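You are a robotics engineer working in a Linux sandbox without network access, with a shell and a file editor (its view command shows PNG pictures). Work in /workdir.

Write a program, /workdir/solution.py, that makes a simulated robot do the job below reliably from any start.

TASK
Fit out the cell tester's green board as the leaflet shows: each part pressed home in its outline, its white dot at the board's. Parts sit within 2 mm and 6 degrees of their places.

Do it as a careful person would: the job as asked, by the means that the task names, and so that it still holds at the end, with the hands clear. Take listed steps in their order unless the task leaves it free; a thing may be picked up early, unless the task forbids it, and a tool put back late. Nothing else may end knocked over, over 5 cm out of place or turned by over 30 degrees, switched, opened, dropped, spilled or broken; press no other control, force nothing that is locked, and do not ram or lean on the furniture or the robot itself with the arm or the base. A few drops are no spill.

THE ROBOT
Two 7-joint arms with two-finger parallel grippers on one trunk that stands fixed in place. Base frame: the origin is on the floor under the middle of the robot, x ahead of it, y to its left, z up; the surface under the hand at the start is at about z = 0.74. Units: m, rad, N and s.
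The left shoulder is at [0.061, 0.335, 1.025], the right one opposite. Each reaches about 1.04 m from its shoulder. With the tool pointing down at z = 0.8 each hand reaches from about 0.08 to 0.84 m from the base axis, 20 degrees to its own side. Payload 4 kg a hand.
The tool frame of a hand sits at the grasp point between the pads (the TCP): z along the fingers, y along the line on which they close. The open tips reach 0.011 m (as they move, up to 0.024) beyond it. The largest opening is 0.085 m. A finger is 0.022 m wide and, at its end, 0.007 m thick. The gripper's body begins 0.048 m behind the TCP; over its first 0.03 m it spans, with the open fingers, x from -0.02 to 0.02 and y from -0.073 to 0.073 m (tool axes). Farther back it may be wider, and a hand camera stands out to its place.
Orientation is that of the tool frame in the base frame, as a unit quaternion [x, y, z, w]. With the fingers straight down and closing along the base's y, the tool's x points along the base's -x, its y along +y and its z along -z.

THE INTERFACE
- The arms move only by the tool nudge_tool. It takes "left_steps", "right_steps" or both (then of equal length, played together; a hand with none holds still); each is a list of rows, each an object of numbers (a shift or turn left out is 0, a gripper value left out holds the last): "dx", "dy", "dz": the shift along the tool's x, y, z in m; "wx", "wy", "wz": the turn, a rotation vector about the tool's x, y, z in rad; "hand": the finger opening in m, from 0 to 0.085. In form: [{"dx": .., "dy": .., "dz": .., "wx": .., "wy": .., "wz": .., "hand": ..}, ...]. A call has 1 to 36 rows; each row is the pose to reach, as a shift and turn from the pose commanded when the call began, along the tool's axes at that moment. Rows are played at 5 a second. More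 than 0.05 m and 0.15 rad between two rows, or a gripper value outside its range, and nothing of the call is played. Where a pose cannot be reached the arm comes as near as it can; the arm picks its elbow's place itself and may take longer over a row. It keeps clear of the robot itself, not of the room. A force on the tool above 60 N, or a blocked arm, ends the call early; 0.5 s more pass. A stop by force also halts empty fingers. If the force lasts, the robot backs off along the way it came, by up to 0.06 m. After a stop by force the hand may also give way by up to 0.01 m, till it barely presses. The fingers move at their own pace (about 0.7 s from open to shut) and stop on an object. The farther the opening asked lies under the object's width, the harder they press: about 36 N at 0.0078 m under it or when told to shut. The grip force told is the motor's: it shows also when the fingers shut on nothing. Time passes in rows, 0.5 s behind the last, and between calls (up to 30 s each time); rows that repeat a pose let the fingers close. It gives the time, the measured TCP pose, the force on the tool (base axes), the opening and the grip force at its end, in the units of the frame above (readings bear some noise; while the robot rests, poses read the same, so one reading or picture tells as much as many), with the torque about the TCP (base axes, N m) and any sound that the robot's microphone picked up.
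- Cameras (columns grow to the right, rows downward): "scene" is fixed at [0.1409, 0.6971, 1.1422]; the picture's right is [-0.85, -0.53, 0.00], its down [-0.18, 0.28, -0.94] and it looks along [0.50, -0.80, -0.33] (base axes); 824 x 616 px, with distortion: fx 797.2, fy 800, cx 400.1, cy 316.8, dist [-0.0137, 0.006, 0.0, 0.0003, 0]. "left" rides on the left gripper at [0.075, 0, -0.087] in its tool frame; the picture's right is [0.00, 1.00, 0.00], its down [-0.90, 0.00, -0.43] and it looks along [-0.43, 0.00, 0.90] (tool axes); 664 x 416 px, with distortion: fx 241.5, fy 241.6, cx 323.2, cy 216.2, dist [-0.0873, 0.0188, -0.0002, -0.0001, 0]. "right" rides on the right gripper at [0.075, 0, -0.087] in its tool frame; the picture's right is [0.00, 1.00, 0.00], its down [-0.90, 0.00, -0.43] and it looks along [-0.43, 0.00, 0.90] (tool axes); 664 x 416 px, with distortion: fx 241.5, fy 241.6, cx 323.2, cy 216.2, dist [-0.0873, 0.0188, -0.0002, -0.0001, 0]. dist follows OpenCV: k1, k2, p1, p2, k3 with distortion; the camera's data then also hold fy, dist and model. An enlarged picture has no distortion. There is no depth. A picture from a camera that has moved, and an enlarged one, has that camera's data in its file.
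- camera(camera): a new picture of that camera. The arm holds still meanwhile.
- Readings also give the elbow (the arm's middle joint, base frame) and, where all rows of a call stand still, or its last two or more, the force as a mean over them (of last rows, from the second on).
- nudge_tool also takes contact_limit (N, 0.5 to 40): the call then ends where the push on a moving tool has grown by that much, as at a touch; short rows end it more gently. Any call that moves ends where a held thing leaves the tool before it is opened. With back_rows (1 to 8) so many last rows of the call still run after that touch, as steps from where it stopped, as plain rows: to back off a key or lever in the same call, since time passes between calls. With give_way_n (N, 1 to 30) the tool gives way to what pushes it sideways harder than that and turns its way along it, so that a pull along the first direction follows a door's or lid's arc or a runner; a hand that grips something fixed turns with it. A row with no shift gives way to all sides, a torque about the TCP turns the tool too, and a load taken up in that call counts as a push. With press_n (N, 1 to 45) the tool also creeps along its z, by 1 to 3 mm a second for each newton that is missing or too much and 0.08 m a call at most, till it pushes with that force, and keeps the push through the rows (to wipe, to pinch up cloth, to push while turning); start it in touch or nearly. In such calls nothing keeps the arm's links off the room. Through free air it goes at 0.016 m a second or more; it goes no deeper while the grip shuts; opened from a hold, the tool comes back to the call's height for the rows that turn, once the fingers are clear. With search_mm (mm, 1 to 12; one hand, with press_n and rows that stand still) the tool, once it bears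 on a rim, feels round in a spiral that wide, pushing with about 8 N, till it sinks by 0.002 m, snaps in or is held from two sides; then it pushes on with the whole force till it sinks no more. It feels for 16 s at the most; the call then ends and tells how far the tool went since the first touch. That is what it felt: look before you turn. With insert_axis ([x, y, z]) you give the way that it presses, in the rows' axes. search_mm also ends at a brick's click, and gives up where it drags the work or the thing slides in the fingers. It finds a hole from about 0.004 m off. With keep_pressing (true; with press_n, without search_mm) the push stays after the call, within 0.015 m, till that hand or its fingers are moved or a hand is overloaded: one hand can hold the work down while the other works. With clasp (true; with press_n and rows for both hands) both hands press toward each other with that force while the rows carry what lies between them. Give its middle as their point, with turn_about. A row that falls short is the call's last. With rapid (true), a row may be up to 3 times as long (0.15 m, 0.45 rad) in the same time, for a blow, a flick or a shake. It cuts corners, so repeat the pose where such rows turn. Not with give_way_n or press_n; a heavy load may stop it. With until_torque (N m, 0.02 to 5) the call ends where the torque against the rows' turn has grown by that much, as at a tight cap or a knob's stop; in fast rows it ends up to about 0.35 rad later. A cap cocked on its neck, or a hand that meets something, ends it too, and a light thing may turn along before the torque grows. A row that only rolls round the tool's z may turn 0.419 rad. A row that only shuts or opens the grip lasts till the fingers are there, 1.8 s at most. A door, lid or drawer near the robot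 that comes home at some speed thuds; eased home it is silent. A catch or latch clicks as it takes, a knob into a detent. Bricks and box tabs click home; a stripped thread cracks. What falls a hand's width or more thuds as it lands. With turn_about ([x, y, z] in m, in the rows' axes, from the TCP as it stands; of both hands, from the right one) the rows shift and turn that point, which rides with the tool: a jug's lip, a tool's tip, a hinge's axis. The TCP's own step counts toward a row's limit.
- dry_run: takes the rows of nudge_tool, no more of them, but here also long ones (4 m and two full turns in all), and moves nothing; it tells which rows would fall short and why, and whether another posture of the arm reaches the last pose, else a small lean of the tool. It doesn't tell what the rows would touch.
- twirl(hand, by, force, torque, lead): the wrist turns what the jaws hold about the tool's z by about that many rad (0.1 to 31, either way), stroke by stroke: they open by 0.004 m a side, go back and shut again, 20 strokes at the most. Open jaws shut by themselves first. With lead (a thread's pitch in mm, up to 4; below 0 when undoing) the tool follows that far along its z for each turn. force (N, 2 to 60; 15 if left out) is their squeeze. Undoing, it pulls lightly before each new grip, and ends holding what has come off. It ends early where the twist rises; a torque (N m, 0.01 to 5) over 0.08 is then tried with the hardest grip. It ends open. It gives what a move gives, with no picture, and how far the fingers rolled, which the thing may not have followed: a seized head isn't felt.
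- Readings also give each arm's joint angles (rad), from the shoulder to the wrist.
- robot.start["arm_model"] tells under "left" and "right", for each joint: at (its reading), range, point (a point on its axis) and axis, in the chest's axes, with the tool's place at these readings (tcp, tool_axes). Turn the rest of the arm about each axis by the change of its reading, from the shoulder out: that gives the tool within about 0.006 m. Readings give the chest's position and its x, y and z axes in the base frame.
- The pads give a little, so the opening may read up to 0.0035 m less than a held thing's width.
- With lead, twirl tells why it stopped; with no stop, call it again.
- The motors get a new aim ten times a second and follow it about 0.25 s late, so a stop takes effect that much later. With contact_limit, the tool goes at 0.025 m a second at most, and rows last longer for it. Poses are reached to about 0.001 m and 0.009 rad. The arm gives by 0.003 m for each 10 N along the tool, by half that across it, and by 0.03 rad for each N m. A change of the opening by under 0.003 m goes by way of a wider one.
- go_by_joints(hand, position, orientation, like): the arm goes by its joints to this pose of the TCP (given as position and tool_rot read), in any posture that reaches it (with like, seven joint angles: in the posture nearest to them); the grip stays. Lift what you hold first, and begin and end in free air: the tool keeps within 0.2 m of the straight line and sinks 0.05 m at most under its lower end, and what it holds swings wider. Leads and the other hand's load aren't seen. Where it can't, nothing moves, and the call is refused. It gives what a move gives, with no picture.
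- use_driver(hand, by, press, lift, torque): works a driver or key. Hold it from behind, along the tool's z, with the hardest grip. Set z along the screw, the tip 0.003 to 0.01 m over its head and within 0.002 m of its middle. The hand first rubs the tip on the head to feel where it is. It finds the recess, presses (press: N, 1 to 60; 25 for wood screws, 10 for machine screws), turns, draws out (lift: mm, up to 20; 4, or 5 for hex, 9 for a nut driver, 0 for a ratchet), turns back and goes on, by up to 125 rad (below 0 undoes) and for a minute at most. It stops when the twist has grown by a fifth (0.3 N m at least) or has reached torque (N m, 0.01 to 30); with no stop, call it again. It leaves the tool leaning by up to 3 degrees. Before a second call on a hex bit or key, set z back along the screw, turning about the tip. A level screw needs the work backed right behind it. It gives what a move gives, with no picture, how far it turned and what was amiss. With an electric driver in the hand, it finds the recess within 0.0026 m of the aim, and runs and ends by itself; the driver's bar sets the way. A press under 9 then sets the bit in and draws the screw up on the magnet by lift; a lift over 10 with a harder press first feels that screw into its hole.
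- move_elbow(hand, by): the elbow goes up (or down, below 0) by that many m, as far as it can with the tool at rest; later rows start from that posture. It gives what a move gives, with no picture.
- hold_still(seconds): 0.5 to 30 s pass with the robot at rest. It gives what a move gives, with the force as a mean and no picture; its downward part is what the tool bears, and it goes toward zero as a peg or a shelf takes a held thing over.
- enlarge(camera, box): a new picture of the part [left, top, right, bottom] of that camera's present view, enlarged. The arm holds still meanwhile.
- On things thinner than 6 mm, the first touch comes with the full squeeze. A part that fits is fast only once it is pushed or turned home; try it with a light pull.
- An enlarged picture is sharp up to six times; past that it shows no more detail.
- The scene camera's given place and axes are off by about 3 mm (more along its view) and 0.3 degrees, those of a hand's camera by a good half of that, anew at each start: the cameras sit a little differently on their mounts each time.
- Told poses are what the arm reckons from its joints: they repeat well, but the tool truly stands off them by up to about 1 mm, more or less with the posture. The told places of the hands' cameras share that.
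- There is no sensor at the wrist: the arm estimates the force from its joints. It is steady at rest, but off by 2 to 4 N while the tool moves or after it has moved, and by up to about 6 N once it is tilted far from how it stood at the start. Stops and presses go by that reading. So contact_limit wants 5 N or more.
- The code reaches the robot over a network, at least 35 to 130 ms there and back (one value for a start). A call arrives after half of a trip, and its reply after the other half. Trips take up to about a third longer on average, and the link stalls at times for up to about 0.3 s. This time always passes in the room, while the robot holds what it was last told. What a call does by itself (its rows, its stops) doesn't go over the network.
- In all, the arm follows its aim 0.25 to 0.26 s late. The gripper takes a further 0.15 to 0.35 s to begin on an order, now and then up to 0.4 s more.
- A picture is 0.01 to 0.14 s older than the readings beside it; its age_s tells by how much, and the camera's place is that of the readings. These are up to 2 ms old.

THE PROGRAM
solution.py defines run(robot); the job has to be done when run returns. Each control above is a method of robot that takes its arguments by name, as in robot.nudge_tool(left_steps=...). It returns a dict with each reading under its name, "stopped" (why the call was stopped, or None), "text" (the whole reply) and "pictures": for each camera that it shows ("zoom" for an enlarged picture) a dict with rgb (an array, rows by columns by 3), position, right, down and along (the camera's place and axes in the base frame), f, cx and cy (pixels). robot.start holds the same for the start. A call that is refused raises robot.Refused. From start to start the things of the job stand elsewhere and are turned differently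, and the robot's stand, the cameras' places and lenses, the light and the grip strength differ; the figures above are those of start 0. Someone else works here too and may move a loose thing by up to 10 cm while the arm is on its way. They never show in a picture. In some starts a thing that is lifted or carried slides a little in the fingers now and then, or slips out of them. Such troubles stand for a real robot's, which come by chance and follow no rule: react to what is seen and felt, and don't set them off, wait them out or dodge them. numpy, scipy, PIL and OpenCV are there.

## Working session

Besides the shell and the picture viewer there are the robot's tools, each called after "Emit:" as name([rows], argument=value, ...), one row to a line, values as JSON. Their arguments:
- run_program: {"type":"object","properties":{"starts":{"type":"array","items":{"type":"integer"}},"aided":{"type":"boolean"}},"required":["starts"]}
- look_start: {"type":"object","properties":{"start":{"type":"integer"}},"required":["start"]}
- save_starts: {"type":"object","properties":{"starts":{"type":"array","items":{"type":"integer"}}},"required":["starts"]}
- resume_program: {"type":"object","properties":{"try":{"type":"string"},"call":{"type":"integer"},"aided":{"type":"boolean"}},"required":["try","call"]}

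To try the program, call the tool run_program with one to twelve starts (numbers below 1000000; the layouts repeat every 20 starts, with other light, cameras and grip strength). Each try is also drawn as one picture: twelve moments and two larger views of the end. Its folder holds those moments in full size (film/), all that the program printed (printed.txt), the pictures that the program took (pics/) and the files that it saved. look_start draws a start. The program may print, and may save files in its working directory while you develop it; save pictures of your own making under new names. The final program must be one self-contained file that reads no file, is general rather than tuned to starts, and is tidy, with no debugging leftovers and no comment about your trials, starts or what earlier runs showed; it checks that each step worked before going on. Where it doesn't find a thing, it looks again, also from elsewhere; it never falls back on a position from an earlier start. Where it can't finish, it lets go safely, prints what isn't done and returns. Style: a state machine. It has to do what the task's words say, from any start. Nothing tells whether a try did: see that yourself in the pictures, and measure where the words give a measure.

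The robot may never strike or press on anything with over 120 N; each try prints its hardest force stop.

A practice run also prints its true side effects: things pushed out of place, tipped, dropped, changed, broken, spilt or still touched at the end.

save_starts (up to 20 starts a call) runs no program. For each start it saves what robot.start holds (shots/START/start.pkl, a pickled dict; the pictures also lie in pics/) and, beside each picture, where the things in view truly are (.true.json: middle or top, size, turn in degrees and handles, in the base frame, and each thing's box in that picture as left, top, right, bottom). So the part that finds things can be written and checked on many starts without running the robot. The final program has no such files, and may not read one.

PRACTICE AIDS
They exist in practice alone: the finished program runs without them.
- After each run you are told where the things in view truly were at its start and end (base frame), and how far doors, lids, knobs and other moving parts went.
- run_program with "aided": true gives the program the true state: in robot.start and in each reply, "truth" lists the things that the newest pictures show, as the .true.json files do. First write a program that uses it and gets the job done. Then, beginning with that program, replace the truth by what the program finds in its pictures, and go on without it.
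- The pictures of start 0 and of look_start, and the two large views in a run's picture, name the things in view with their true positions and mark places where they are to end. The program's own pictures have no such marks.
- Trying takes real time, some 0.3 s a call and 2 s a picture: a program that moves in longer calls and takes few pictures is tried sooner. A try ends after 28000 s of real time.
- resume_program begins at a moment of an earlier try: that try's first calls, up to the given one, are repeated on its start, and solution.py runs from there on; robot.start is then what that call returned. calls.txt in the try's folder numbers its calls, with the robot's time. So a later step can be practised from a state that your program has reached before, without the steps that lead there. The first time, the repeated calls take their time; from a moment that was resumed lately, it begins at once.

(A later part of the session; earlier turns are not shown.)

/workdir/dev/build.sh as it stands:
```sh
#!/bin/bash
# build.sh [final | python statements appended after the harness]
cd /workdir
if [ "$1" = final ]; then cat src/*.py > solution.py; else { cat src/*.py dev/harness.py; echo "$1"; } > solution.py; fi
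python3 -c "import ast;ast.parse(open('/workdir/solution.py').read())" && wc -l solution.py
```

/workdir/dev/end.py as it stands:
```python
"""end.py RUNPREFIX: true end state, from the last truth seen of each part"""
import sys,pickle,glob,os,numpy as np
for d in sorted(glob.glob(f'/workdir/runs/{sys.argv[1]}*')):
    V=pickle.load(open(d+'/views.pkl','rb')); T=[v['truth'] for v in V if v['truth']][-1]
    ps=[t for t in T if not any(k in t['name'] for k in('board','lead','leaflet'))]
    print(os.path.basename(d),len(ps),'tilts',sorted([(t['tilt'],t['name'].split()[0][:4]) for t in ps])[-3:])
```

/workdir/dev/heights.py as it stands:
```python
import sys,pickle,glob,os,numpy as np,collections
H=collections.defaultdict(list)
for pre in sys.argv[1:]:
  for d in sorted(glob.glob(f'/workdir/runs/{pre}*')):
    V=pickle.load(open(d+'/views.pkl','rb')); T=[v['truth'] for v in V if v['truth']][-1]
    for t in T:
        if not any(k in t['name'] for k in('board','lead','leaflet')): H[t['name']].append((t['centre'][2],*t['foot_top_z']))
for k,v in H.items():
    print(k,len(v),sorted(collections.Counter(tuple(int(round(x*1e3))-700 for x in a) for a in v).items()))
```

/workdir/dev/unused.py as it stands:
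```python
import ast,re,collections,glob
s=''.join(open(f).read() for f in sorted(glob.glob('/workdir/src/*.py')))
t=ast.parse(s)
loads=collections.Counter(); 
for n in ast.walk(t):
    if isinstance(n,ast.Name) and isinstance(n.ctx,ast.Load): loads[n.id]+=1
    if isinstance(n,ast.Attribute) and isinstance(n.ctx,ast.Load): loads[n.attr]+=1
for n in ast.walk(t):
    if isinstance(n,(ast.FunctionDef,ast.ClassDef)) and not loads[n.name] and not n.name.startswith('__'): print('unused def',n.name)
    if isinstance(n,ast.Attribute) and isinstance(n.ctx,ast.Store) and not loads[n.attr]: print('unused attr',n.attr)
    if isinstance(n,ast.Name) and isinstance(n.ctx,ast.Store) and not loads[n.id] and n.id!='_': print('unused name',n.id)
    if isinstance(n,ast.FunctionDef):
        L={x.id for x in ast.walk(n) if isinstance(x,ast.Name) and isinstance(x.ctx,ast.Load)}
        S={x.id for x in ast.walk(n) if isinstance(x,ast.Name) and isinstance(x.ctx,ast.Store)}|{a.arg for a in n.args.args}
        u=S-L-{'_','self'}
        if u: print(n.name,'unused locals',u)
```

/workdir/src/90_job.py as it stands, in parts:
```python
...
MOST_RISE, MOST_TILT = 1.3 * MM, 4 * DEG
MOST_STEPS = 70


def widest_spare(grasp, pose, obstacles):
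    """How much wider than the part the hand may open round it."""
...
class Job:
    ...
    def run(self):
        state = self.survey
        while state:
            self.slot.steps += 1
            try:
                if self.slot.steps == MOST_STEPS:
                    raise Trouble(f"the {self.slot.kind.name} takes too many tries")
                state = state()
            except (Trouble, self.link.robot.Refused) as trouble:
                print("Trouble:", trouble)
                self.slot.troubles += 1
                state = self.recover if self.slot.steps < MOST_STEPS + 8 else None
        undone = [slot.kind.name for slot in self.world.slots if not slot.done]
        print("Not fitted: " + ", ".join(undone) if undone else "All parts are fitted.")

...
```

Emit:
run_program(starts=[300,301,302,305,314,319], aided=true)

```text
start 300: the program ran to its end; ended at 1840 s after 1509 calls; force stops 0; side effects: none; picture: runs/033_start300/film.png
truly, at the start (base frame, m): processor module middle [0.499, 0.014, 0.747], turned 107.0 degrees; relay middle [0.569, 0.118, 0.757], turned -147.0 degrees; charger card middle [0.719, 0.11, 0.763], turned -92.0 degrees; charger card middle [0.666, 0.25, 0.763], turned -92.0 degrees; terminal plug middle [0.543, -0.13, 0.746], turned -38.0 degrees; fuse middle [0.64, 0.345, 0.743], turned 25.0 degrees; buzzer middle [0.557, -0.018, 0.748], turned 26.0 degrees; display module middle [0.7, -0.326, 0.752], turned 108.0 degrees; radio module middle [0.578, -0.197, 0.746], turned 25.0 degrees; relay middle [0.738, -0.473, 0.748], turned -176.0 degrees; charger card middle [0.66, -0.274, 0.763], turned -90.0 degrees; charger card middle [0.66, -0.348, 0.763], turned -90.0 degrees; terminal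 plug middle [0.594, -0.388, 0.756], turned -129.0 degrees; knurled knob middle [0.635, -0.504, 0.748], turned 164.0 degrees; first module board middle [0.663, 0.184, 0.747], turned -92.0 degrees; second module board middle [0.66, -0.34, 0.747], turned -90.0 degrees
truly, at the end (base frame, m): processor module middle [0.694, -0.008, 0.77], turned -90.0 degrees; relay middle [0.744, -0.13, 0.775], turned -91.0 degrees; charger card middle [0.746, -0.018, 0.778], turned -90.0 degrees; charger card middle [0.746, 0.02, 0.778], turned 89.0 degrees; terminal plug middle [0.646, 0.018, 0.774], turned -90.0 degrees; fuse middle [0.646, -0.065, 0.774], turned -91.0 degrees; buzzer middle [0.646, -0.11, 0.772], turned -90.0 degrees; display module middle [0.694, -0.136, 0.77], turned -90.0 degrees; radio module middle [0.694, -0.07, 0.77], turned -90.0 degrees; relay middle [0.744, -0.164, 0.775], turned -90.0 degrees; charger card middle [0.746, -0.056, 0.778], turned 90.0 degrees; charger card middle [0.746, -0.094, 0.778], turned 90.0 degrees; terminal plug middle [0.646, -0.022, 0.774], turned -90.0 degrees; knurled knob middle [0.646, -0.154, 0.778], turned 100.0 degrees; second module board middle [0.66, -0.34, 0.747], turned -90.0 degrees; yellow lead middle [0.777, -0.532, 0.742]
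Trouble: the display did not come up
Trouble: the card has left the hand
Trouble: the card has left the hand
Trouble: the relay has slid off its socket
All parts are fitted.
done 14 t 1839.5

start 301: the program ran to its end; ended at 1486 s after 1223 calls; force stops 0; side effects: none; picture: runs/033_start301/film.png
truly, at the start (base frame, m): processor module middle [0.496, 0.248, 0.749], turned -161.0 degrees; relay middle [0.792, 0.368, 0.751], turned -31.0 degrees; charger card middle [0.668, 0.228, 0.763], turned -90.0 degrees; charger card middle [0.61, 0.366, 0.763], turned -90.0 degrees; terminal plug middle [0.477, 0.362, 0.746], turned -34.0 degrees; fuse middle [0.493, 0.117, 0.743], turned 20.0 degrees; buzzer middle [0.538, 0.17, 0.747], turned 175.0 degrees; display module middle [0.523, -0.201, 0.752], turned 123.0 degrees; radio module middle [0.711, -0.249, 0.75], turned 168.0 degrees; relay middle [0.588, -0.113, 0.751], turned -2.0 degrees; charger card middle [0.61, -0.174, 0.763], turned -90.0 degrees; charger card middle [0.61, -0.248, 0.763], turned -90.0 degrees; terminal plug middle [0.617, -0.386, 0.746], turned 114.0 degrees; knurled knob middle [0.572, -0.349, 0.754], turned 33.0 degrees; first module board middle [0.61, 0.3, 0.747], turned -90.0 degrees; second module board middle [0.61, -0.24, 0.747], turned -90.0 degrees
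truly, at the end (base frame, m): processor module middle [0.644, 0.092, 0.77], turned -90.0 degrees; relay middle [0.694, -0.03, 0.775], turned -91.0 degrees; charger card middle [0.696, 0.082, 0.778], turned -90.0 degrees; charger card middle [0.696, 0.12, 0.778], turned -90.0 degrees; terminal plug middle [0.596, 0.118, 0.774], turned -90.0 degrees; fuse middle [0.596, 0.034, 0.773], turned -89.0 degrees; buzzer middle [0.596, -0.01, 0.772], turned -89.0 degrees; display module middle [0.644, -0.036, 0.77], turned -90.0 degrees; radio module middle [0.644, 0.03, 0.769], turned -90.0 degrees; relay middle [0.694, -0.064, 0.775], turned -90.0 degrees; charger card middle [0.696, 0.044, 0.778], turned 89.0 degrees; charger card middle [0.696, 0.006, 0.778], turned 90.0 degrees; terminal plug middle [0.596, 0.078, 0.774], turned -90.0 degrees; knurled knob middle [0.596, -0.054, 0.778], turned 110.0 degrees; black lead middle [0.727, -0.532, 0.742]; green lead middle [0.728, -0.632, 0.742]
All parts are fitted.
done 14 t 1485.9

start 302: the program ran to its end; ended at 1514 s after 1190 calls; force stops 0; side effects: none; picture: runs/033_start302/film.png
truly, at the start (base frame, m): processor module middle [0.734, 0.279, 0.747], turned 58.0 degrees; relay middle [0.553, 0.012, 0.748], turned -21.0 degrees; charger card middle [0.668, 0.078, 0.763], turned -90.0 degrees; charger card middle [0.61, 0.216, 0.763], turned -90.0 degrees; terminal plug middle [0.463, 0.007, 0.746], turned 160.0 degrees; fuse middle [0.53, 0.136, 0.748], turned 14.0 degrees; buzzer middle [0.709, 0.222, 0.748], turned -86.0 degrees; display module middle [0.512, -0.373, 0.749], turned 98.0 degrees; radio module middle [0.487, -0.108, 0.746], turned 69.0 degrees; relay middle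 [0.629, -0.542, 0.751], turned -33.0 degrees; charger card middle [0.61, -0.324, 0.763], turned -90.0 degrees; charger card middle [0.61, -0.398, 0.763], turned -90.0 degrees; terminal plug middle [0.55, -0.253, 0.746], turned -74.0 degrees; knurled knob middle [0.677, -0.511, 0.751], turned -7.0 degrees; green main board middle [0.65, -0.12, 0.759], turned -90.0 degrees; second module board middle [0.61, -0.39, 0.747], turned -90.0 degrees
truly, at the end (base frame, m): processor module middle [0.644, -0.058, 0.771], turned -90.0 degrees; relay middle [0.694, -0.18, 0.775], turned -90.0 degrees; charger card middle [0.696, -0.068, 0.778], turned -90.0 degrees; charger card middle [0.696, -0.03, 0.778], turned 90.0 degrees; terminal plug middle [0.596, -0.032, 0.774], turned -90.0 degrees; fuse middle [0.596, -0.115, 0.773], turned 90.0 degrees; buzzer middle [0.596, -0.16, 0.772], turned -90.0 degrees; display module middle [0.644, -0.186, 0.769], turned -90.0 degrees; radio module middle [0.644, -0.12, 0.769], turned -90.0 degrees; relay middle [0.694, -0.214, 0.775], turned -90.0 degrees; charger card middle [0.696, -0.105, 0.778], turned -90.0 degrees; charger card middle [0.696, -0.144, 0.778], turned -90.0 degrees; terminal plug middle [0.596, -0.072, 0.774], turned -90.0 degrees; knurled knob middle [0.596, -0.204, 0.778], turned 141.0 degrees; second module board middle [0.61, -0.39, 0.747], turned -90.0 degrees; yellow lead middle [0.727, -0.582, 0.742]
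Trouble: the radio has slid off its socket
All parts are fitted.
done 14 t 1514.3

start 305: the program ran to its end; ended at 1515 s after 1236 calls; force stops 0; side effects: none; picture: runs/033_start305/film.png
truly, at the start (base frame, m): processor module middle [0.552, 0.172, 0.747], turned 74.0 degrees; relay middle [0.619, 0.05, 0.751], turned -158.0 degrees; charger card middle [0.778, 0.091, 0.763], turned -92.0 degrees; charger card middle [0.724, 0.231, 0.763], turned -92.0 degrees; terminal plug middle [0.688, 0.165, 0.752], turned -58.0 degrees; fuse middle [0.609, -0.032, 0.743], turned 132.0 degrees; buzzer middle [0.654, 0.02, 0.748], turned 12.0 degrees; display module middle [0.559, -0.285, 0.746], turned 27.0 degrees; radio module middle [0.861, -0.364, 0.746], turned 78.0 degrees; relay middle [0.574, -0.397, 0.751], turned 62.0 degrees; charger card middle [0.725, -0.329, 0.763], turned -92.0 degrees; charger card middle [0.722, -0.403, 0.763], turned -92.0 degrees; terminal plug middle [0.635, -0.092, 0.746], turned 13.0 degrees; knurled knob middle [0.718, -0.365, 0.754], turned -89.0 degrees; first module board middle [0.722, 0.165, 0.747], turned -92.0 degrees; second module board middle [0.723, -0.395, 0.747], turned -92.0 degrees
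truly, at the end (base frame, m): processor module middle [0.744, -0.057, 0.77], turned -90.0 degrees; relay middle [0.795, -0.179, 0.775], turned -90.0 degrees; charger card middle [0.796, -0.067, 0.778], turned -90.0 degrees; charger card middle [0.796, -0.029, 0.778], turned -89.0 degrees; terminal plug middle [0.696, -0.032, 0.774], turned -90.0 degrees; fuse middle [0.697, -0.115, 0.773], turned -89.0 degrees; buzzer middle [0.697, -0.16, 0.772], turned -90.0 degrees; display module middle [0.745, -0.186, 0.77], turned -90.0 degrees; radio module middle [0.745, -0.119, 0.77], turned -90.0 degrees; relay middle [0.795, -0.214, 0.775], turned -89.0 degrees; charger card middle [0.796, -0.105, 0.778], turned -90.0 degrees; charger card middle [0.797, -0.143, 0.778], turned -90.0 degrees; terminal plug middle [0.696, -0.072, 0.774], turned -90.0 degrees; knurled knob middle [0.697, -0.204, 0.778], turned 148.0 degrees; second module board middle [0.723, -0.395, 0.747], turned -92.0 degrees
Trouble: the card has slid off its socket
Trouble: the relay has slid off its socket
All parts are fitted.
done 14 t 1514.8

start 314: the program ran to its end; ended at 1512 s after 1147 calls; force stops 0; side effects: none; picture: runs/033_start314/film.png
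truly, at the start (base frame, m): processor module middle [0.736, 0.414, 0.747], turned -139.0 degrees; relay middle [0.5, 0.007, 0.751], turned 18.0 degrees; charger card middle [0.668, 0.228, 0.763], turned -90.0 degrees; charger card middle [0.61, 0.366, 0.763], turned -90.0 degrees; terminal plug middle [0.71, 0.236, 0.751], turned 5.0 degrees; fuse middle [0.596, 0.441, 0.743], turned -138.0 degrees; buzzer middle [0.462, -0.04, 0.748], turned 120.0 degrees; display module middle [0.573, -0.418, 0.746], turned 82.0 degrees; radio module middle [0.518, -0.042, 0.746], turned -164.0 degrees; relay middle [0.785, -0.037, 0.751], turned -127.0 degrees; charger card middle [0.61, -0.174, 0.763], turned -90.0 degrees; charger card middle [0.61, -0.248, 0.763], turned -90.0 degrees; terminal plug middle [0.761, -0.208, 0.746], turned -66.0 degrees; knurled knob middle [0.6, -0.317, 0.754], turned -152.0 degrees; first module board middle [0.61, 0.3, 0.747], turned -90.0 degrees; second module board middle [0.61, -0.24, 0.747], turned -90.0 degrees
truly, at the end (base frame, m): processor module middle [0.644, 0.092, 0.77], turned -90.0 degrees; relay middle [0.694, -0.03, 0.775], turned -90.0 degrees; charger card middle [0.696, 0.082, 0.778], turned -90.0 degrees; charger card middle [0.696, 0.12, 0.778], turned -90.0 degrees; terminal plug middle [0.596, 0.118, 0.774], turned -90.0 degrees; fuse middle [0.595, 0.035, 0.774], turned -89.0 degrees; buzzer middle [0.596, -0.01, 0.772], turned 90.0 degrees; display module middle [0.644, -0.036, 0.769], turned -90.0 degrees; radio module middle [0.644, 0.03, 0.77], turned -90.0 degrees; relay middle [0.694, -0.064, 0.775], turned -91.0 degrees; charger card middle [0.696, 0.044, 0.778], turned 89.0 degrees; terminal plug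 middle [0.596, 0.078, 0.774], turned -90.0 degrees; black lead middle [0.727, -0.532, 0.742]; first module board middle [0.61, 0.3, 0.747], turned -90.0 degrees; yellow lead middle [0.727, -0.432, 0.742]; second module board middle [0.61, -0.24, 0.747], turned -90.0 degrees
All parts are fitted.
done 14 t 1512.2

start 319: the program ran to its end; ended at 1486 s after 1171 calls; force stops 0; side effects: none; picture: runs/033_start319/film.png
truly, at the start (base frame, m): processor module middle [0.465, 0.331, 0.747], turned -175.0 degrees; relay middle [0.685, 0.28, 0.757], turned 152.0 degrees; charger card middle [0.668, 0.178, 0.763], turned -90.0 degrees; charger card middle [0.61, 0.316, 0.763], turned -90.0 degrees; terminal plug middle [0.642, 0.309, 0.752], turned 92.0 degrees; fuse middle [0.598, 0.279, 0.748], turned 104.0 degrees; buzzer middle [0.501, 0.102, 0.748], turned 111.0 degrees; display module middle [0.664, -0.279, 0.752], turned 98.0 degrees; radio module middle [0.592, -0.385, 0.752], turned 48.0 degrees; relay middle [0.483, -0.078, 0.751], turned 113.0 degrees; charger card middle [0.61, -0.224, 0.763], turned -90.0 degrees; charger card middle [0.61, -0.298, 0.763], turned -90.0 degrees; terminal plug middle [0.521, -0.359, 0.752], turned 1.0 degrees; knurled knob middle [0.473, -0.161, 0.748], turned -105.0 degrees; green main board middle [0.65, -0.02, 0.759], turned -90.0 degrees; second module board middle [0.61, -0.29, 0.747], turned -90.0 degrees
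truly, at the end (base frame, m): processor module middle [0.645, 0.042, 0.771], turned -90.0 degrees; relay middle [0.694, -0.08, 0.775], turned -90.0 degrees; charger card middle [0.697, 0.032, 0.778], turned -90.0 degrees; charger card middle [0.697, 0.07, 0.778], turned -90.0 degrees; terminal plug middle [0.597, 0.069, 0.774], turned -90.0 degrees; fuse middle [0.596, -0.016, 0.774], turned -90.0 degrees; buzzer middle [0.596, -0.06, 0.772], turned 90.0 degrees; display module middle [0.644, -0.086, 0.769], turned -90.0 degrees; radio module middle [0.644, -0.019, 0.77], turned -90.0 degrees; relay middle [0.694, -0.114, 0.775], turned -91.0 degrees; charger card middle [0.696, -0.006, 0.778], turned 89.0 degrees; charger card middle [0.696, -0.043, 0.778], turned 90.0 degrees; terminal plug middle [0.597, 0.028, 0.774], turned -90.0 degrees; knurled knob middle [0.596, -0.104, 0.778], turned 131.0 degrees; black lead middle [0.727, -0.582, 0.742]; yellow lead middle [0.727, -0.482, 0.742]
Trouble: the relay has slid off its socket
All parts are fitted.
done 14 t 1485.5
```

```bash
cd /workdir; timeout 100 python3 dev/end.py 033 | cut -c1-200; timeout 200 python3 dev/heights.py 033; grep -c PUSH runs/033_*/log.txt | tr '\n' ' '; grep -h -A3 "PRESS \(proc\|radio\|disp\)" runs/033_*/log.txt | grep profile | cut -c15-200; sed -n 1,160p src/30_kit.py
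```

```text
033_start300 14 tilts [(0, 'term'), (1, 'rela'), (3, 'fuse')]
033_start301 14 tilts [(1, 'fuse'), (1, 'radi'), (2, 'rela')]
033_start302 14 tilts [(0, 'term'), (0, 'term'), (1, 'fuse')]
033_start305 14 tilts [(1, 'disp'), (1, 'radi'), (3, 'rela')]
033_start314 14 tilts [(0, 'term'), (1, 'rela'), (2, 'fuse')]
033_start319 14 tilts [(0, 'term'), (0, 'term'), (3, 'rela')]
processor module 6 [((70, 63, 77), 3), ((70, 64, 77), 1), ((71, 64, 77), 2)]
relay 12 [((75, 64, 86), 12)]
charger card 24 [((78, 64, 92), 24)]
terminal plug 12 [((74, 64, 84), 12)]
fuse 6 [((73, 64, 83), 3), ((74, 64, 83), 3)]
buzzer 6 [((72, 64, 80), 6)]
display module 6 [((69, 63, 75), 3), ((70, 63, 76), 2), ((70, 64, 76), 1)]
radio module 6 [((69, 63, 76), 2), ((70, 63, 76), 3), ((70, 64, 76), 1)]
knurled knob 6 [((78, 70, 86), 6)]
runs/033_start300/log.txt:2 runs/033_start301/log.txt:0 runs/033_start302/log.txt:0 runs/033_start305/log.txt:0 runs/033_start314/log.txt:0 runs/033_start319/log.txt:0   profile 2.7/14 2.6/14 1.0/13* xy [-0.2 0.0] F [-7 -0 12]
  profile 2.4/10 2.6/11 -0.4/10* xy [-0.1 -0.1] F [-7 -3 11]
  profile 1.4/6 0.4/7 0.1/8 -0.1/9 xy [0.1 -0.3] F [-2 1 9]
  profile 2.2/-1 1.8/-0 0.9/0 0.2/1 0.1/3 0.0/4 0.0/5 -0.1/7 -0.1/8 -0.2/10 -0.2/11 -2.0/11 -2.0/12 -2.0/11 -2.0/14 -2.1/15 -2.1/17 -2.4/18 -2.4/20 -2.4/21 -2.2/22 -2.3/24 -2.5/24 -2.5/2
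  profile 0.8/8 -0.2/8 -0.5/9 -0.6/9 -0.7/10 xy [0.0 0.1] F [-1 -1 10]
  profile 0.3/6 0.0/6 -0.4/8 -0.5/10 xy [0.1 0.1] F [-3 0 10]
  profile 2.3/13 -0.5/11* xy [-0.1 -0.4] F [-2 -1 11]
  profile 0.5/7 0.3/9 0.1/10 xy [0.1 -0.1] F [-6 -1 10]
  profile 0.4/7 0.0/8 -0.2/9 -0.4/10 xy [-0.1 0.0] F [-3 2 10]
  profile 0.9/8 -0.2/9 -0.3/10 xy [0.2 -0.2] F [1 -1 10]
  profile 0.4/9 -0.4/10 xy [0.1 -0.3] F [-2 -2 10]
  profile 0.0/7 -0.6/10 xy [0.0 0.1] F [-3 0 10]
class Kind:
    """A kind of part. Its origin is the middle of the face that seats, its pins point along -z.

    grips lists, for each way of pinching it, the closing axis (0 for x, 1 for y, None for any way
    across a round body), the width, and the face that the pads touch (half length, foot, top).
    rests lists the directions that may point up while it lies on the table.
    """

    def __init__(self, name, colour, shape, grips, rows, symmetry=1, flat=None):
        self.name, self.colour, self.shape, self.grips = name, colour, shape, grips
        self.rows = rows
        self.symmetry = symmetry
        self.round = grips[0][0] is None
        self.rests = [EZ] if len(rows) != 1 or self.round else [EY, -EY]
        if name == "relay" or self.round:
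            self.rests += [EX, -EX, EY, -EY]
        self.boxes = shape.solid + shape.blades
        self.corners = self.boxes.corners().reshape(-1, 3)
        self.middle = (self.corners.min(0) + self.corners.max(0)) / 2
        self.radius = np.linalg.norm(self.corners - self.middle, axis=1).max()
        self.top = self.corners[:, 2].max()
        self.flat = np.array([0, 0, self.top]) if flat is None else np.array(flat) * MM

    def angle(self, a, b):
        """The angle between two poses, less what the part's symmetry hides."""
        between = a[:3, :3].T @ b[:3, :3]
        across = between[0, 0] + between[1, 1]
        across = {0: 1 + between[2, 2], 1: across, 2: abs(across)}[self.symmetry]
        return math.acos(np.clip((across + between[2, 2] - 1) / 2, -1, 1))

    def likeness(self, pose):
        """In how many turns about its own axis the part looks the same from above; 0 stands for all."""
        if self.name == "relay" and pose[2, 2] < 0.6:
            return 2
        return 0 if self.round else self.symmetry

    def twin(self, pose, like, symmetry=None):
        """Of the poses that look the same as this one, the nearest to another."""
        count = self.symmetry if symmetry is None else symmetry
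        between = pose[:3, :3].T @ like[:3, :3]
        angle = math.atan2(between[1, 0] - between[0, 1], between[0, 0] + between[1, 1])
        if count:
            angle = round(angle * count / (2 * math.pi)) * 2 * math.pi / count
        return pose @ frame(turn(angle * EZ))


def pin_rows(count, spacing=None):
    return [(count, 0.0)] if spacing is None else [(count, -spacing / 2), (count, spacing / 2)]


def module(name, colour, size, rows, dot, fittings, flat):
    shape, foot, top = Shape().box((0, 0, 2.45), (*size, 1.6), colour), 2.45, 4.05
    for count, y in rows:
        shape.box((0, y, 0), (count * 2.54, 2.5, foot), "black").pins(count, y)
        for x in (np.arange(count) - (count - 1) / 2) * 2.54:
            shape.dot((x, y, top), 1.8)
    shape.dot((*dot, top), 3.6)
    for x, fitting, tint, radius in fittings:
        shape.box((x, 0, top), fitting, tint, radius, foot=False)
    grips = [(0, size[0], size[1] / 2, foot, top), (1, size[1], size[0] / 2, foot, top)]
    return Kind(name, colour, shape, grips, rows, flat=flat)


def make_kinds():
    card = Shape().box((0, 0, 2.6), (26, 1.6, 19.4), "red", 0.2).box((0, 0, 0), (20.3, 2.5, 2.6), "black").pins(8, 0)
    for side in (-1, 1):
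        card.box((-5 * side, 1.4 * side, 9.5), (7, 1.2, 7), "black", 0.3)
        card.box((7 * side, 1.4 * side, 12), (5, 1.2, 6), "brown", 0.3)
    relay = Shape().box((0, 0, 0), (19, 15.55, 15.55), "orange", 0.8).pins(5, -5).pins(5, 5).dot((-6.85, 5, 15.55), 3.5)
    plug = Shape().box((0, 0, 0), (20, 13, 14), "green", 0.9).pins(6, 0).dot((-7.3, 4.1, 14), 3.5)
    for x in (-5, 0, 5):
        plug.panel((x, -6.5, 5.95), 1.67 * EX, 2.03 * EZ, -1, "black").dot((x, -0.95, 14), 3.7, "metal")
    fuse = Shape().box((0, 0, 0), (19, 4.5, 10.2), "yellow", 0.5).box((0, 0, 10), (19, 6, 3), "yellow", 0.5).pins(6, 0)
    buzzer = Shape(0.7).drum((0, 0, 0), 14, 9.3, "black").drum((0, 0, 9.3), 12.8, 0.7, "black")
    buzzer.dot((0, 0, 10), 2.45, "metal").pins(3, 0)
    knob = Shape().drum((0, 0, 0), 19.7, 14.9, "grey", (0.85, 1.1)).dot((0, 0, 0), 6.6, "black", -1)
    knob.solid += Boxes.between(((-6, -6, 15), (6, 6, 15.9)))
    kinds = [
        module("processor", "blue", (52, 27), pin_rows(18, 22.86), (-23.1, 8.1),
               [(8, (18.4, 16, 3), "metal", 0.3), (-23, (6.2, 9, 3.2), "metal", 1.2), (-10, (5, 5, 0.8), "black", 0.2)],
               (3, 0, 7.05)),
        module("radio", "purple", (30, 20), pin_rows(8, 15.24), (-12, 4.5),
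               [(10, (3.6, 9.4, 1.9), "metal", 0.9), (1, (5.8, 5.8, 1), "black", 0.2)], (0, 0, 5.5)),
        module("display", "black", (42, 30), pin_rows(7, 25.4), (-18.1, 9.55),
               [(3, (33.7, 21.1, 2.05), "black", 0.3)], (0, 0, 6.1)),
        Kind("card", "red", card, [(0, 26, 0.8, 2.6, 22), (1, 4, 9, 9.5, 18)], pin_rows(8), 2),
        Kind("relay", "orange", relay, [(0, 19, 7, 0.8, 14.7), (1, 15.5, 8.7, 0.8, 14.7)], pin_rows(5, 10)),
        Kind("plug", "green", plug, [(0, 20, 5.6, 0.9, 13.1), (1, 13, 9.1, 0.9, 13.1)], pin_rows(6)),
        Kind("fuse", "yellow", fuse, [(0, 19, 2, 0.5, 12.5), (1, 6, 9, 10.3, 12.7)], pin_rows(6), 2),
        Kind("buzzer", "black", buzzer, [(None, 14, 0.5, 0, 9.3)], pin_rows(3), 2),
        Kind("knob", "grey", knob, [(None, 20, 0.8, 0, 15)], [], 0),
    ]
    return {kind.name: kind for kind in kinds}


KINDS = make_kinds()

# The leaflet's places in the order of its steps, in mm from the middle of the green board.
# The board's x runs along its title; its white dots lie towards -x and +y, like those of the parts.
LEAFLET = [
    ("processor", -62, -6),
    ("radio", 0, -6), ("display", 66, -6),
    ("card", -90, 46), ("card", -52, 46), ("card", -14, 46), ("card", 24, 46),
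    ("relay", 60, 44), ("relay", 94, 44),
    ("plug", -88, -54), ("plug", -48, -54),
    ("knob", 84, -54), ("buzzer", 40, -54), ("fuse", -4, -54),
]
OUTLINES = {"processor": (52, 27), "radio": (30, 20), "display": (42, 30), "card": (26, 7), "relay": (19, 15.5),
            "plug": (20, 13), "knob": (20, 20), "buzzer": (14, 14), "fuse": (19, 7)}
SOCKET_HEIGHT = 8.0
SHAFT_TOP = 16.4
BOARD_HEIGHT = 21.6 * MM
TRAY_HEIGHT = 6 * MM
TRAY_SPOTS = [(-66, 58), (8, 58), (72, 58), (-66, 0), (8, 0), (-40, -52), (48, -52)]
TRAY_KINDS = [["processor", "relay", "card", "card", "plug", "fuse", "buzzer"],
              ["display", "radio", "relay", "card", "card", "plug", "knob"]]


def add_sockets(shape, kind, x, y, colour):
    for count, offset in kind.rows:
        shape.box((x, y + offset, 0), (count * 2.54 + 3, 5.3, SOCKET_HEIGHT), colour)
        shape.panel((x, y + offset, SOCKET_HEIGHT), (count * 1.27 + 0.5) * EX, 1.7 * EY, 0)


def make_board():
    board = Shape(1.5).panel((0, 0, 0), 109.8 * EX, 74.9 * EY, 0)
    for name, x, y in LEAFLET:
        width, depth = OUTLINES[name]
        board.panel((x, y, 0), (width / 2 + 1.82) * EX, (depth / 2 + 1.82) * EY, LINE, corner=1.5)
        if KINDS[name].symmetry == 1:
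            board.dot((x - width / 2 - 2.05, y + depth / 2 + 5.05, 0), 4.45)
        add_sockets(board, KINDS[name], x, y, "black")
        if name == "knob":
            board.box((x, y, 0), (11.8, 11.8, 7), "metal").drum((x, y, 7), 5.9, SHAFT_TOP - 7.8, "metal")
    board.solid += Boxes.between(((-110, -75, -1.6), (110, 75, -0.05)), ((-118, -83, -21.6), (118, 83, -9.6)))
    return board


def make_tray(names):
    tray = Shape(2.0).box((0, 0, -6), (220, 190, 6), "grey", 0.5)
    for name, (x, y) in zip(names, TRAY_SPOTS):
        add_sockets(tray, KINDS[name], x, y, "pink")
        if name == "knob":
            tray.drum((x, y, 0), 5.5, 7, "pink")
    return tray


def make_bore():
    """The rim of the bore in the knob's underside."""
    bore = Shape()
    rim = bore.ring(3.9)
    bore.add_edge(3.9 * rim, np.cross(rim, EZ), -EZ, -EZ)
    return bore


BORE = make_bore()
BOARD = make_board()
TRAYS = [make_tray(names) for names in TRAY_KINDS]
```

```bash
cd /workdir && grep -n -B7 -A12 "PUSH" runs/033_start300/log.txt | grep -v "nudge . {} pos.*w [-0-9.]*  $" | cut -c1-240 | head -70; grep -n -B12 -A3 "did not come up\|has left the hand" runs/033_start300/log.txt | grep -v settle | cut -c1-200 | head -60
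```

```text
384- 999.4 #794     profile 4.8/5 4.8/7 4.7/8 4.5/9 4.3/11 3.7/11 2.8/11 2.6/11 2.7/12 1.9/12 xy [0.5 -0.3] F [-3 -3 10]
385- 999.4 #794 PRESS card6
386-1000.2 #795     release at [0.9 -1.1 -0.2][0.3 0.1 0.1] F [-1.4 -1.8 6.5]
387-1003.0 #797 VERIFY card6
388-1006.9 #802     v107 board [0.1 -0.1 -0.2][0.1 -0.1 0.1] 0.88
389-1006.9 #802     v106 seen card 1.4 tilt 1
390:1006.9 #802 PUSH card6
394-1016.9 #810     settle [-0.6 0.5 0.1] -> [0.0 -0.4 0.3] 0.4deg 6 calls
395-1018.9 #811     nudge r {'contact_limit': 6.0} pos [739.6 -100.6 816.4] F [-1.6 1.7 2.4] w 0.0  
--
739-1787.3 #1458 PRESS fuse13
740-1788.8 #1460     nudge r {} pos [643.2 -65.4 802.2] F [-2.1 -2.6 11.3] w 19.2  heard: snap
741-1790.9 #1462     profile 2.1/12 1.7/14 -0.2/11* xy [0.5 0.0] F [-2 -3 12]
742-1791.7 #1463     release at [-0.7 0.5 -0.7][0.4 0.3 0.4] F [-1.4 -1.5 6.4]
743-1794.5 #1465 VERIFY fuse13
744-1797.4 #1470     v173 board [0.1 0.2 0.1][-0.0 0.0 -0.1] 0.80
745-1797.4 #1470     v172 seen fuse 0.4 tilt 5
746:1797.4 #1470 PUSH fuse13
748-1804.4 #1474     settle [-0.1 -0.1 0.2] -> [-0.1 -0.1 0.2] 0.3deg 0 calls
749-1806.3 #1475     nudge r {'contact_limit': 6.0} pos [646.9 -69.9 808.4] F [-1.2 -0.6 1.6] w 0.0  
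751-1808.2 #1477     profile 1.0/2 -0.0/2 xy [-0.3 -0.3] F [-1 -1 2]
753-1809.6 #1478 VERIFY fuse13
754-1814.0 #1484     v175 board [0.1 -0.0 -0.0][0.0 -0.0 0.1] 0.79
755-1814.0 #1484     v174 seen fuse 0.5 tilt 5
756-1814.0 #1484 CHECK fuse13
757-1822.1 #1488     v176 board [-0.2 0.7 0.2][0.1 -0.0 -0.1] 0.77
758-1822.1 #1489     v177 seen processor -0.1 tilt 0
112- 380.9 #273     nudge r {'contact_limit': 6.0} pos [533.9 -70.4 775.5] F [-1.1 -1.2 1.1] w 30.1  
113- 384.2 #274     nudge r {'contact_limit': 6.0} pos [534.7 -71.0 768.8] F [-0.7 -0.9 -1.2] w 30.1 TOUCH 
114- 385.2 #275     release at [0.5 0.6 -0.4][-0.0 -0.2 0.1] F [-0.2 -1.1 -1.4]
115- 388.1 #277 APPROACH display2
116- 388.1 #277     plan r Seating 0.1 x0@[0 0 -2] 0.2s
117- 393.5 #281     v49 sight display ev 785 e 0.81 c 0.99 at [534.0 -71.4 746.1] tilt 1 1.3s
118- 393.5 #281     now True [534.1 -71.6 746.7] tilt 1 0.81
119- 393.5 #281 PICK display2
121- 399.8 #285     nudge r {'contact_limit': 9.0} pos [534.0 -71.3 767.2] F [0.2 -1.9 2.4] w 56.0  
123- 407.0 #290     nudge r {} pos [534.1 -71.2 820.1] F [0.6 -1.3 1.5] w 0.0 stopped in row 3 (right hand): the held thing left the tool; the commanded pose is now the measured one 
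124: 409.1 #292 !!! Trouble the display did not come up
125- 409.1 #292 RECOVER display2
126- 413.8 #297 SEARCH display2
127- 421.9 #306     v51 sight display ev 690 e 0.90 c 0.91 at [490.0 -98.3 747.4] tilt 177 1.0s
--
172- 542.9 #397     plan l Seating 0.6 x15@[0 -7 6] 0.4s
173- 549.9 #401     v61 sight card ev 275 e 0.77 c 0.96 at [666.0 249.0 763.5] tilt 1 0.5s
174- 549.9 #401     now True [665.2 249.0 762.7] tilt 1 0.76
175- 549.9 #401 PICK card3
177- 561.2 #411     nudge l {'contact_limit': 9.0} pos [664.1 248.7 784.5] F [1.0 0.6 -0.3] w 39.9  
179- 566.4 #415 INSPECT card3
180- 567.5 #417     v62 hold d [-0.3 -0.0 -0.4] [0.9 0.3 -0.3] e 0.73 c 0.92  
181- 567.5 #417     plan l Seating 0.4 x15@[0 -7 6] 0.0s
182- 567.5 #417 ALIGN card3
183- 575.2 #421     nudge l {} pos [675.1 218.1 855.5] F [0.1 0.8 -0.7] w 0.0 stopped in row 7 (left hand): the held thing left the tool; the commanded pose is now the measured one 
184: 577.4 #423 !!! Trouble the card has left the hand
185- 577.4 #423 RECOVER card3
186- 581.9 #428 SEARCH card3
187- 588.8 #436     v64 sight card ev -8 e 0.39 c 0.42 at [665.5 245.6 763.5] tilt 0 0.3s
--
226- 695.9 #511     nudge l {'contact_limit': 9.0} pos [585.0 26.8 829.2] F [-1.1 0.4 0.7] w 37.1  
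228- 701.0 #515 INSPECT card3
229- 702.1 #517     v73 hold d [-0.3 0.1 -0.2] [-0.1 0.2 0.5] e 0.80 c 0.98  
230- 702.1 #517     plan l Seating 1.1 x15@[-0 7 17] 0.0s
231- 702.1 #517 ALIGN card3
232- 713.9 #524     v74 hold d [0.4 -0.0 3.4] [-0.0 -2.7 -0.1] e 0.74 c 0.90 SLID free
233- 713.9 #524 INSPECT card3
234- 713.9 #525     v75 hold d [0.1 -0.0 0.1] [0.0 0.1 -0.2] e 0.75 c 0.92  
235- 713.9 #525     plan l Seating 6.4 x13@[-0 7 20] 0.5s
236- 713.9 #525 ALIGN card3
237- 718.3 #529     v76 hold failed
238: 718.3 #529 !!! Trouble the card has left the hand
239- 718.3 #529 RECOVER card3
240- 719.2 #530     nudge l {} pos [748.3 19.8 827.1] F [-0.6 1.4 0.3] w 0.0 stopped in row 1 (left hand): the held thing left the tool; the commanded pose is now the measured one 
241- 723.9 #535 SEARCH card3
```

```bash
cd /workdir && dev/build.sh final && cp solution.py /tmp/final_034.py && grep -n -i "truth\|open(\|pickle\|imwrite\|np.load\|debug\|trial\|earlier run\|TODO\|time\.\(sleep\|time\)" solution.py; echo ---; grep -n "print(" solution.py; echo ---; grep -n "#" solution.py | cut -c1-130; echo ---; timeout 100 python3 dev/unused.py; python3 -m pyflakes solution.py 2>&1 | head -5; awk 'length>120' solution.py | wc -l
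```

```text
2833 solution.py
---
2446:                print("Trouble:", trouble)
2450:        print("Not fitted: " + ", ".join(undone) if undone else "All parts are fitted.")
---
14:# ---------------------------------------------------------------- geometry
164:# ---------------------------------------------------------------- models of things
413:# The leaflet's places in the order of its steps, in mm from the middle of the green board.
414:# The board's x runs along its title; its white dots lie towards -x and +y, like those of the parts.
476:# ---------------------------------------------------------------- pictures and pose fitting
478:# Hue and its tolerance in degrees, and the least saturation, once the colour cast is taken out.
669:# ---------------------------------------------------------------- recognising parts
906:# ---------------------------------------------------------------- spotting things from above
1072:# ---------------------------------------------------------------- the arms
1377:# ---------------------------------------------------------------- the bench as the robot knows it
1542:# ---------------------------------------------------------------- planning grasps
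1945:# ---------------------------------------------------------------- moving through free air
2092:# ---------------------------------------------------------------- looking round
2394:# ---------------------------------------------------------------- the job
2452:    # ---- states that find things
2528:    # ---- states that move a part
2693:    # ---- states that seat a part
2796:    # ---- states for troubles and for the end
---
python3.13: No module named pyflakes
0
```

```bash
cd /workdir && python3 - <<'E'
p='src/90_job.py'
s=open(p).read()
def sub(a,b):
    global s
    assert s.count(a)==1,a
    s=s.replace(a,b)
sub("MOST_STEPS = 70\n","MOST_STEPS = 70\n# What a fit raises on a picture that makes no sense; the step is then taken anew, as after any trouble.\nFAILED_FITS = ArithmeticError, ValueError, cv2.error\n")
sub("except (Trouble, self.link.robot.Refused) as trouble:","except (Trouble, self.link.robot.Refused, *FAILED_FITS) as trouble:")
open(p,'w').write(s)
E
dev/build.sh final && cp solution.py /tmp/final_034.py && python3 -c "import solution; print('ok')" && rm -rf __pycache__
```

```text
2835 solution.py
ok
```

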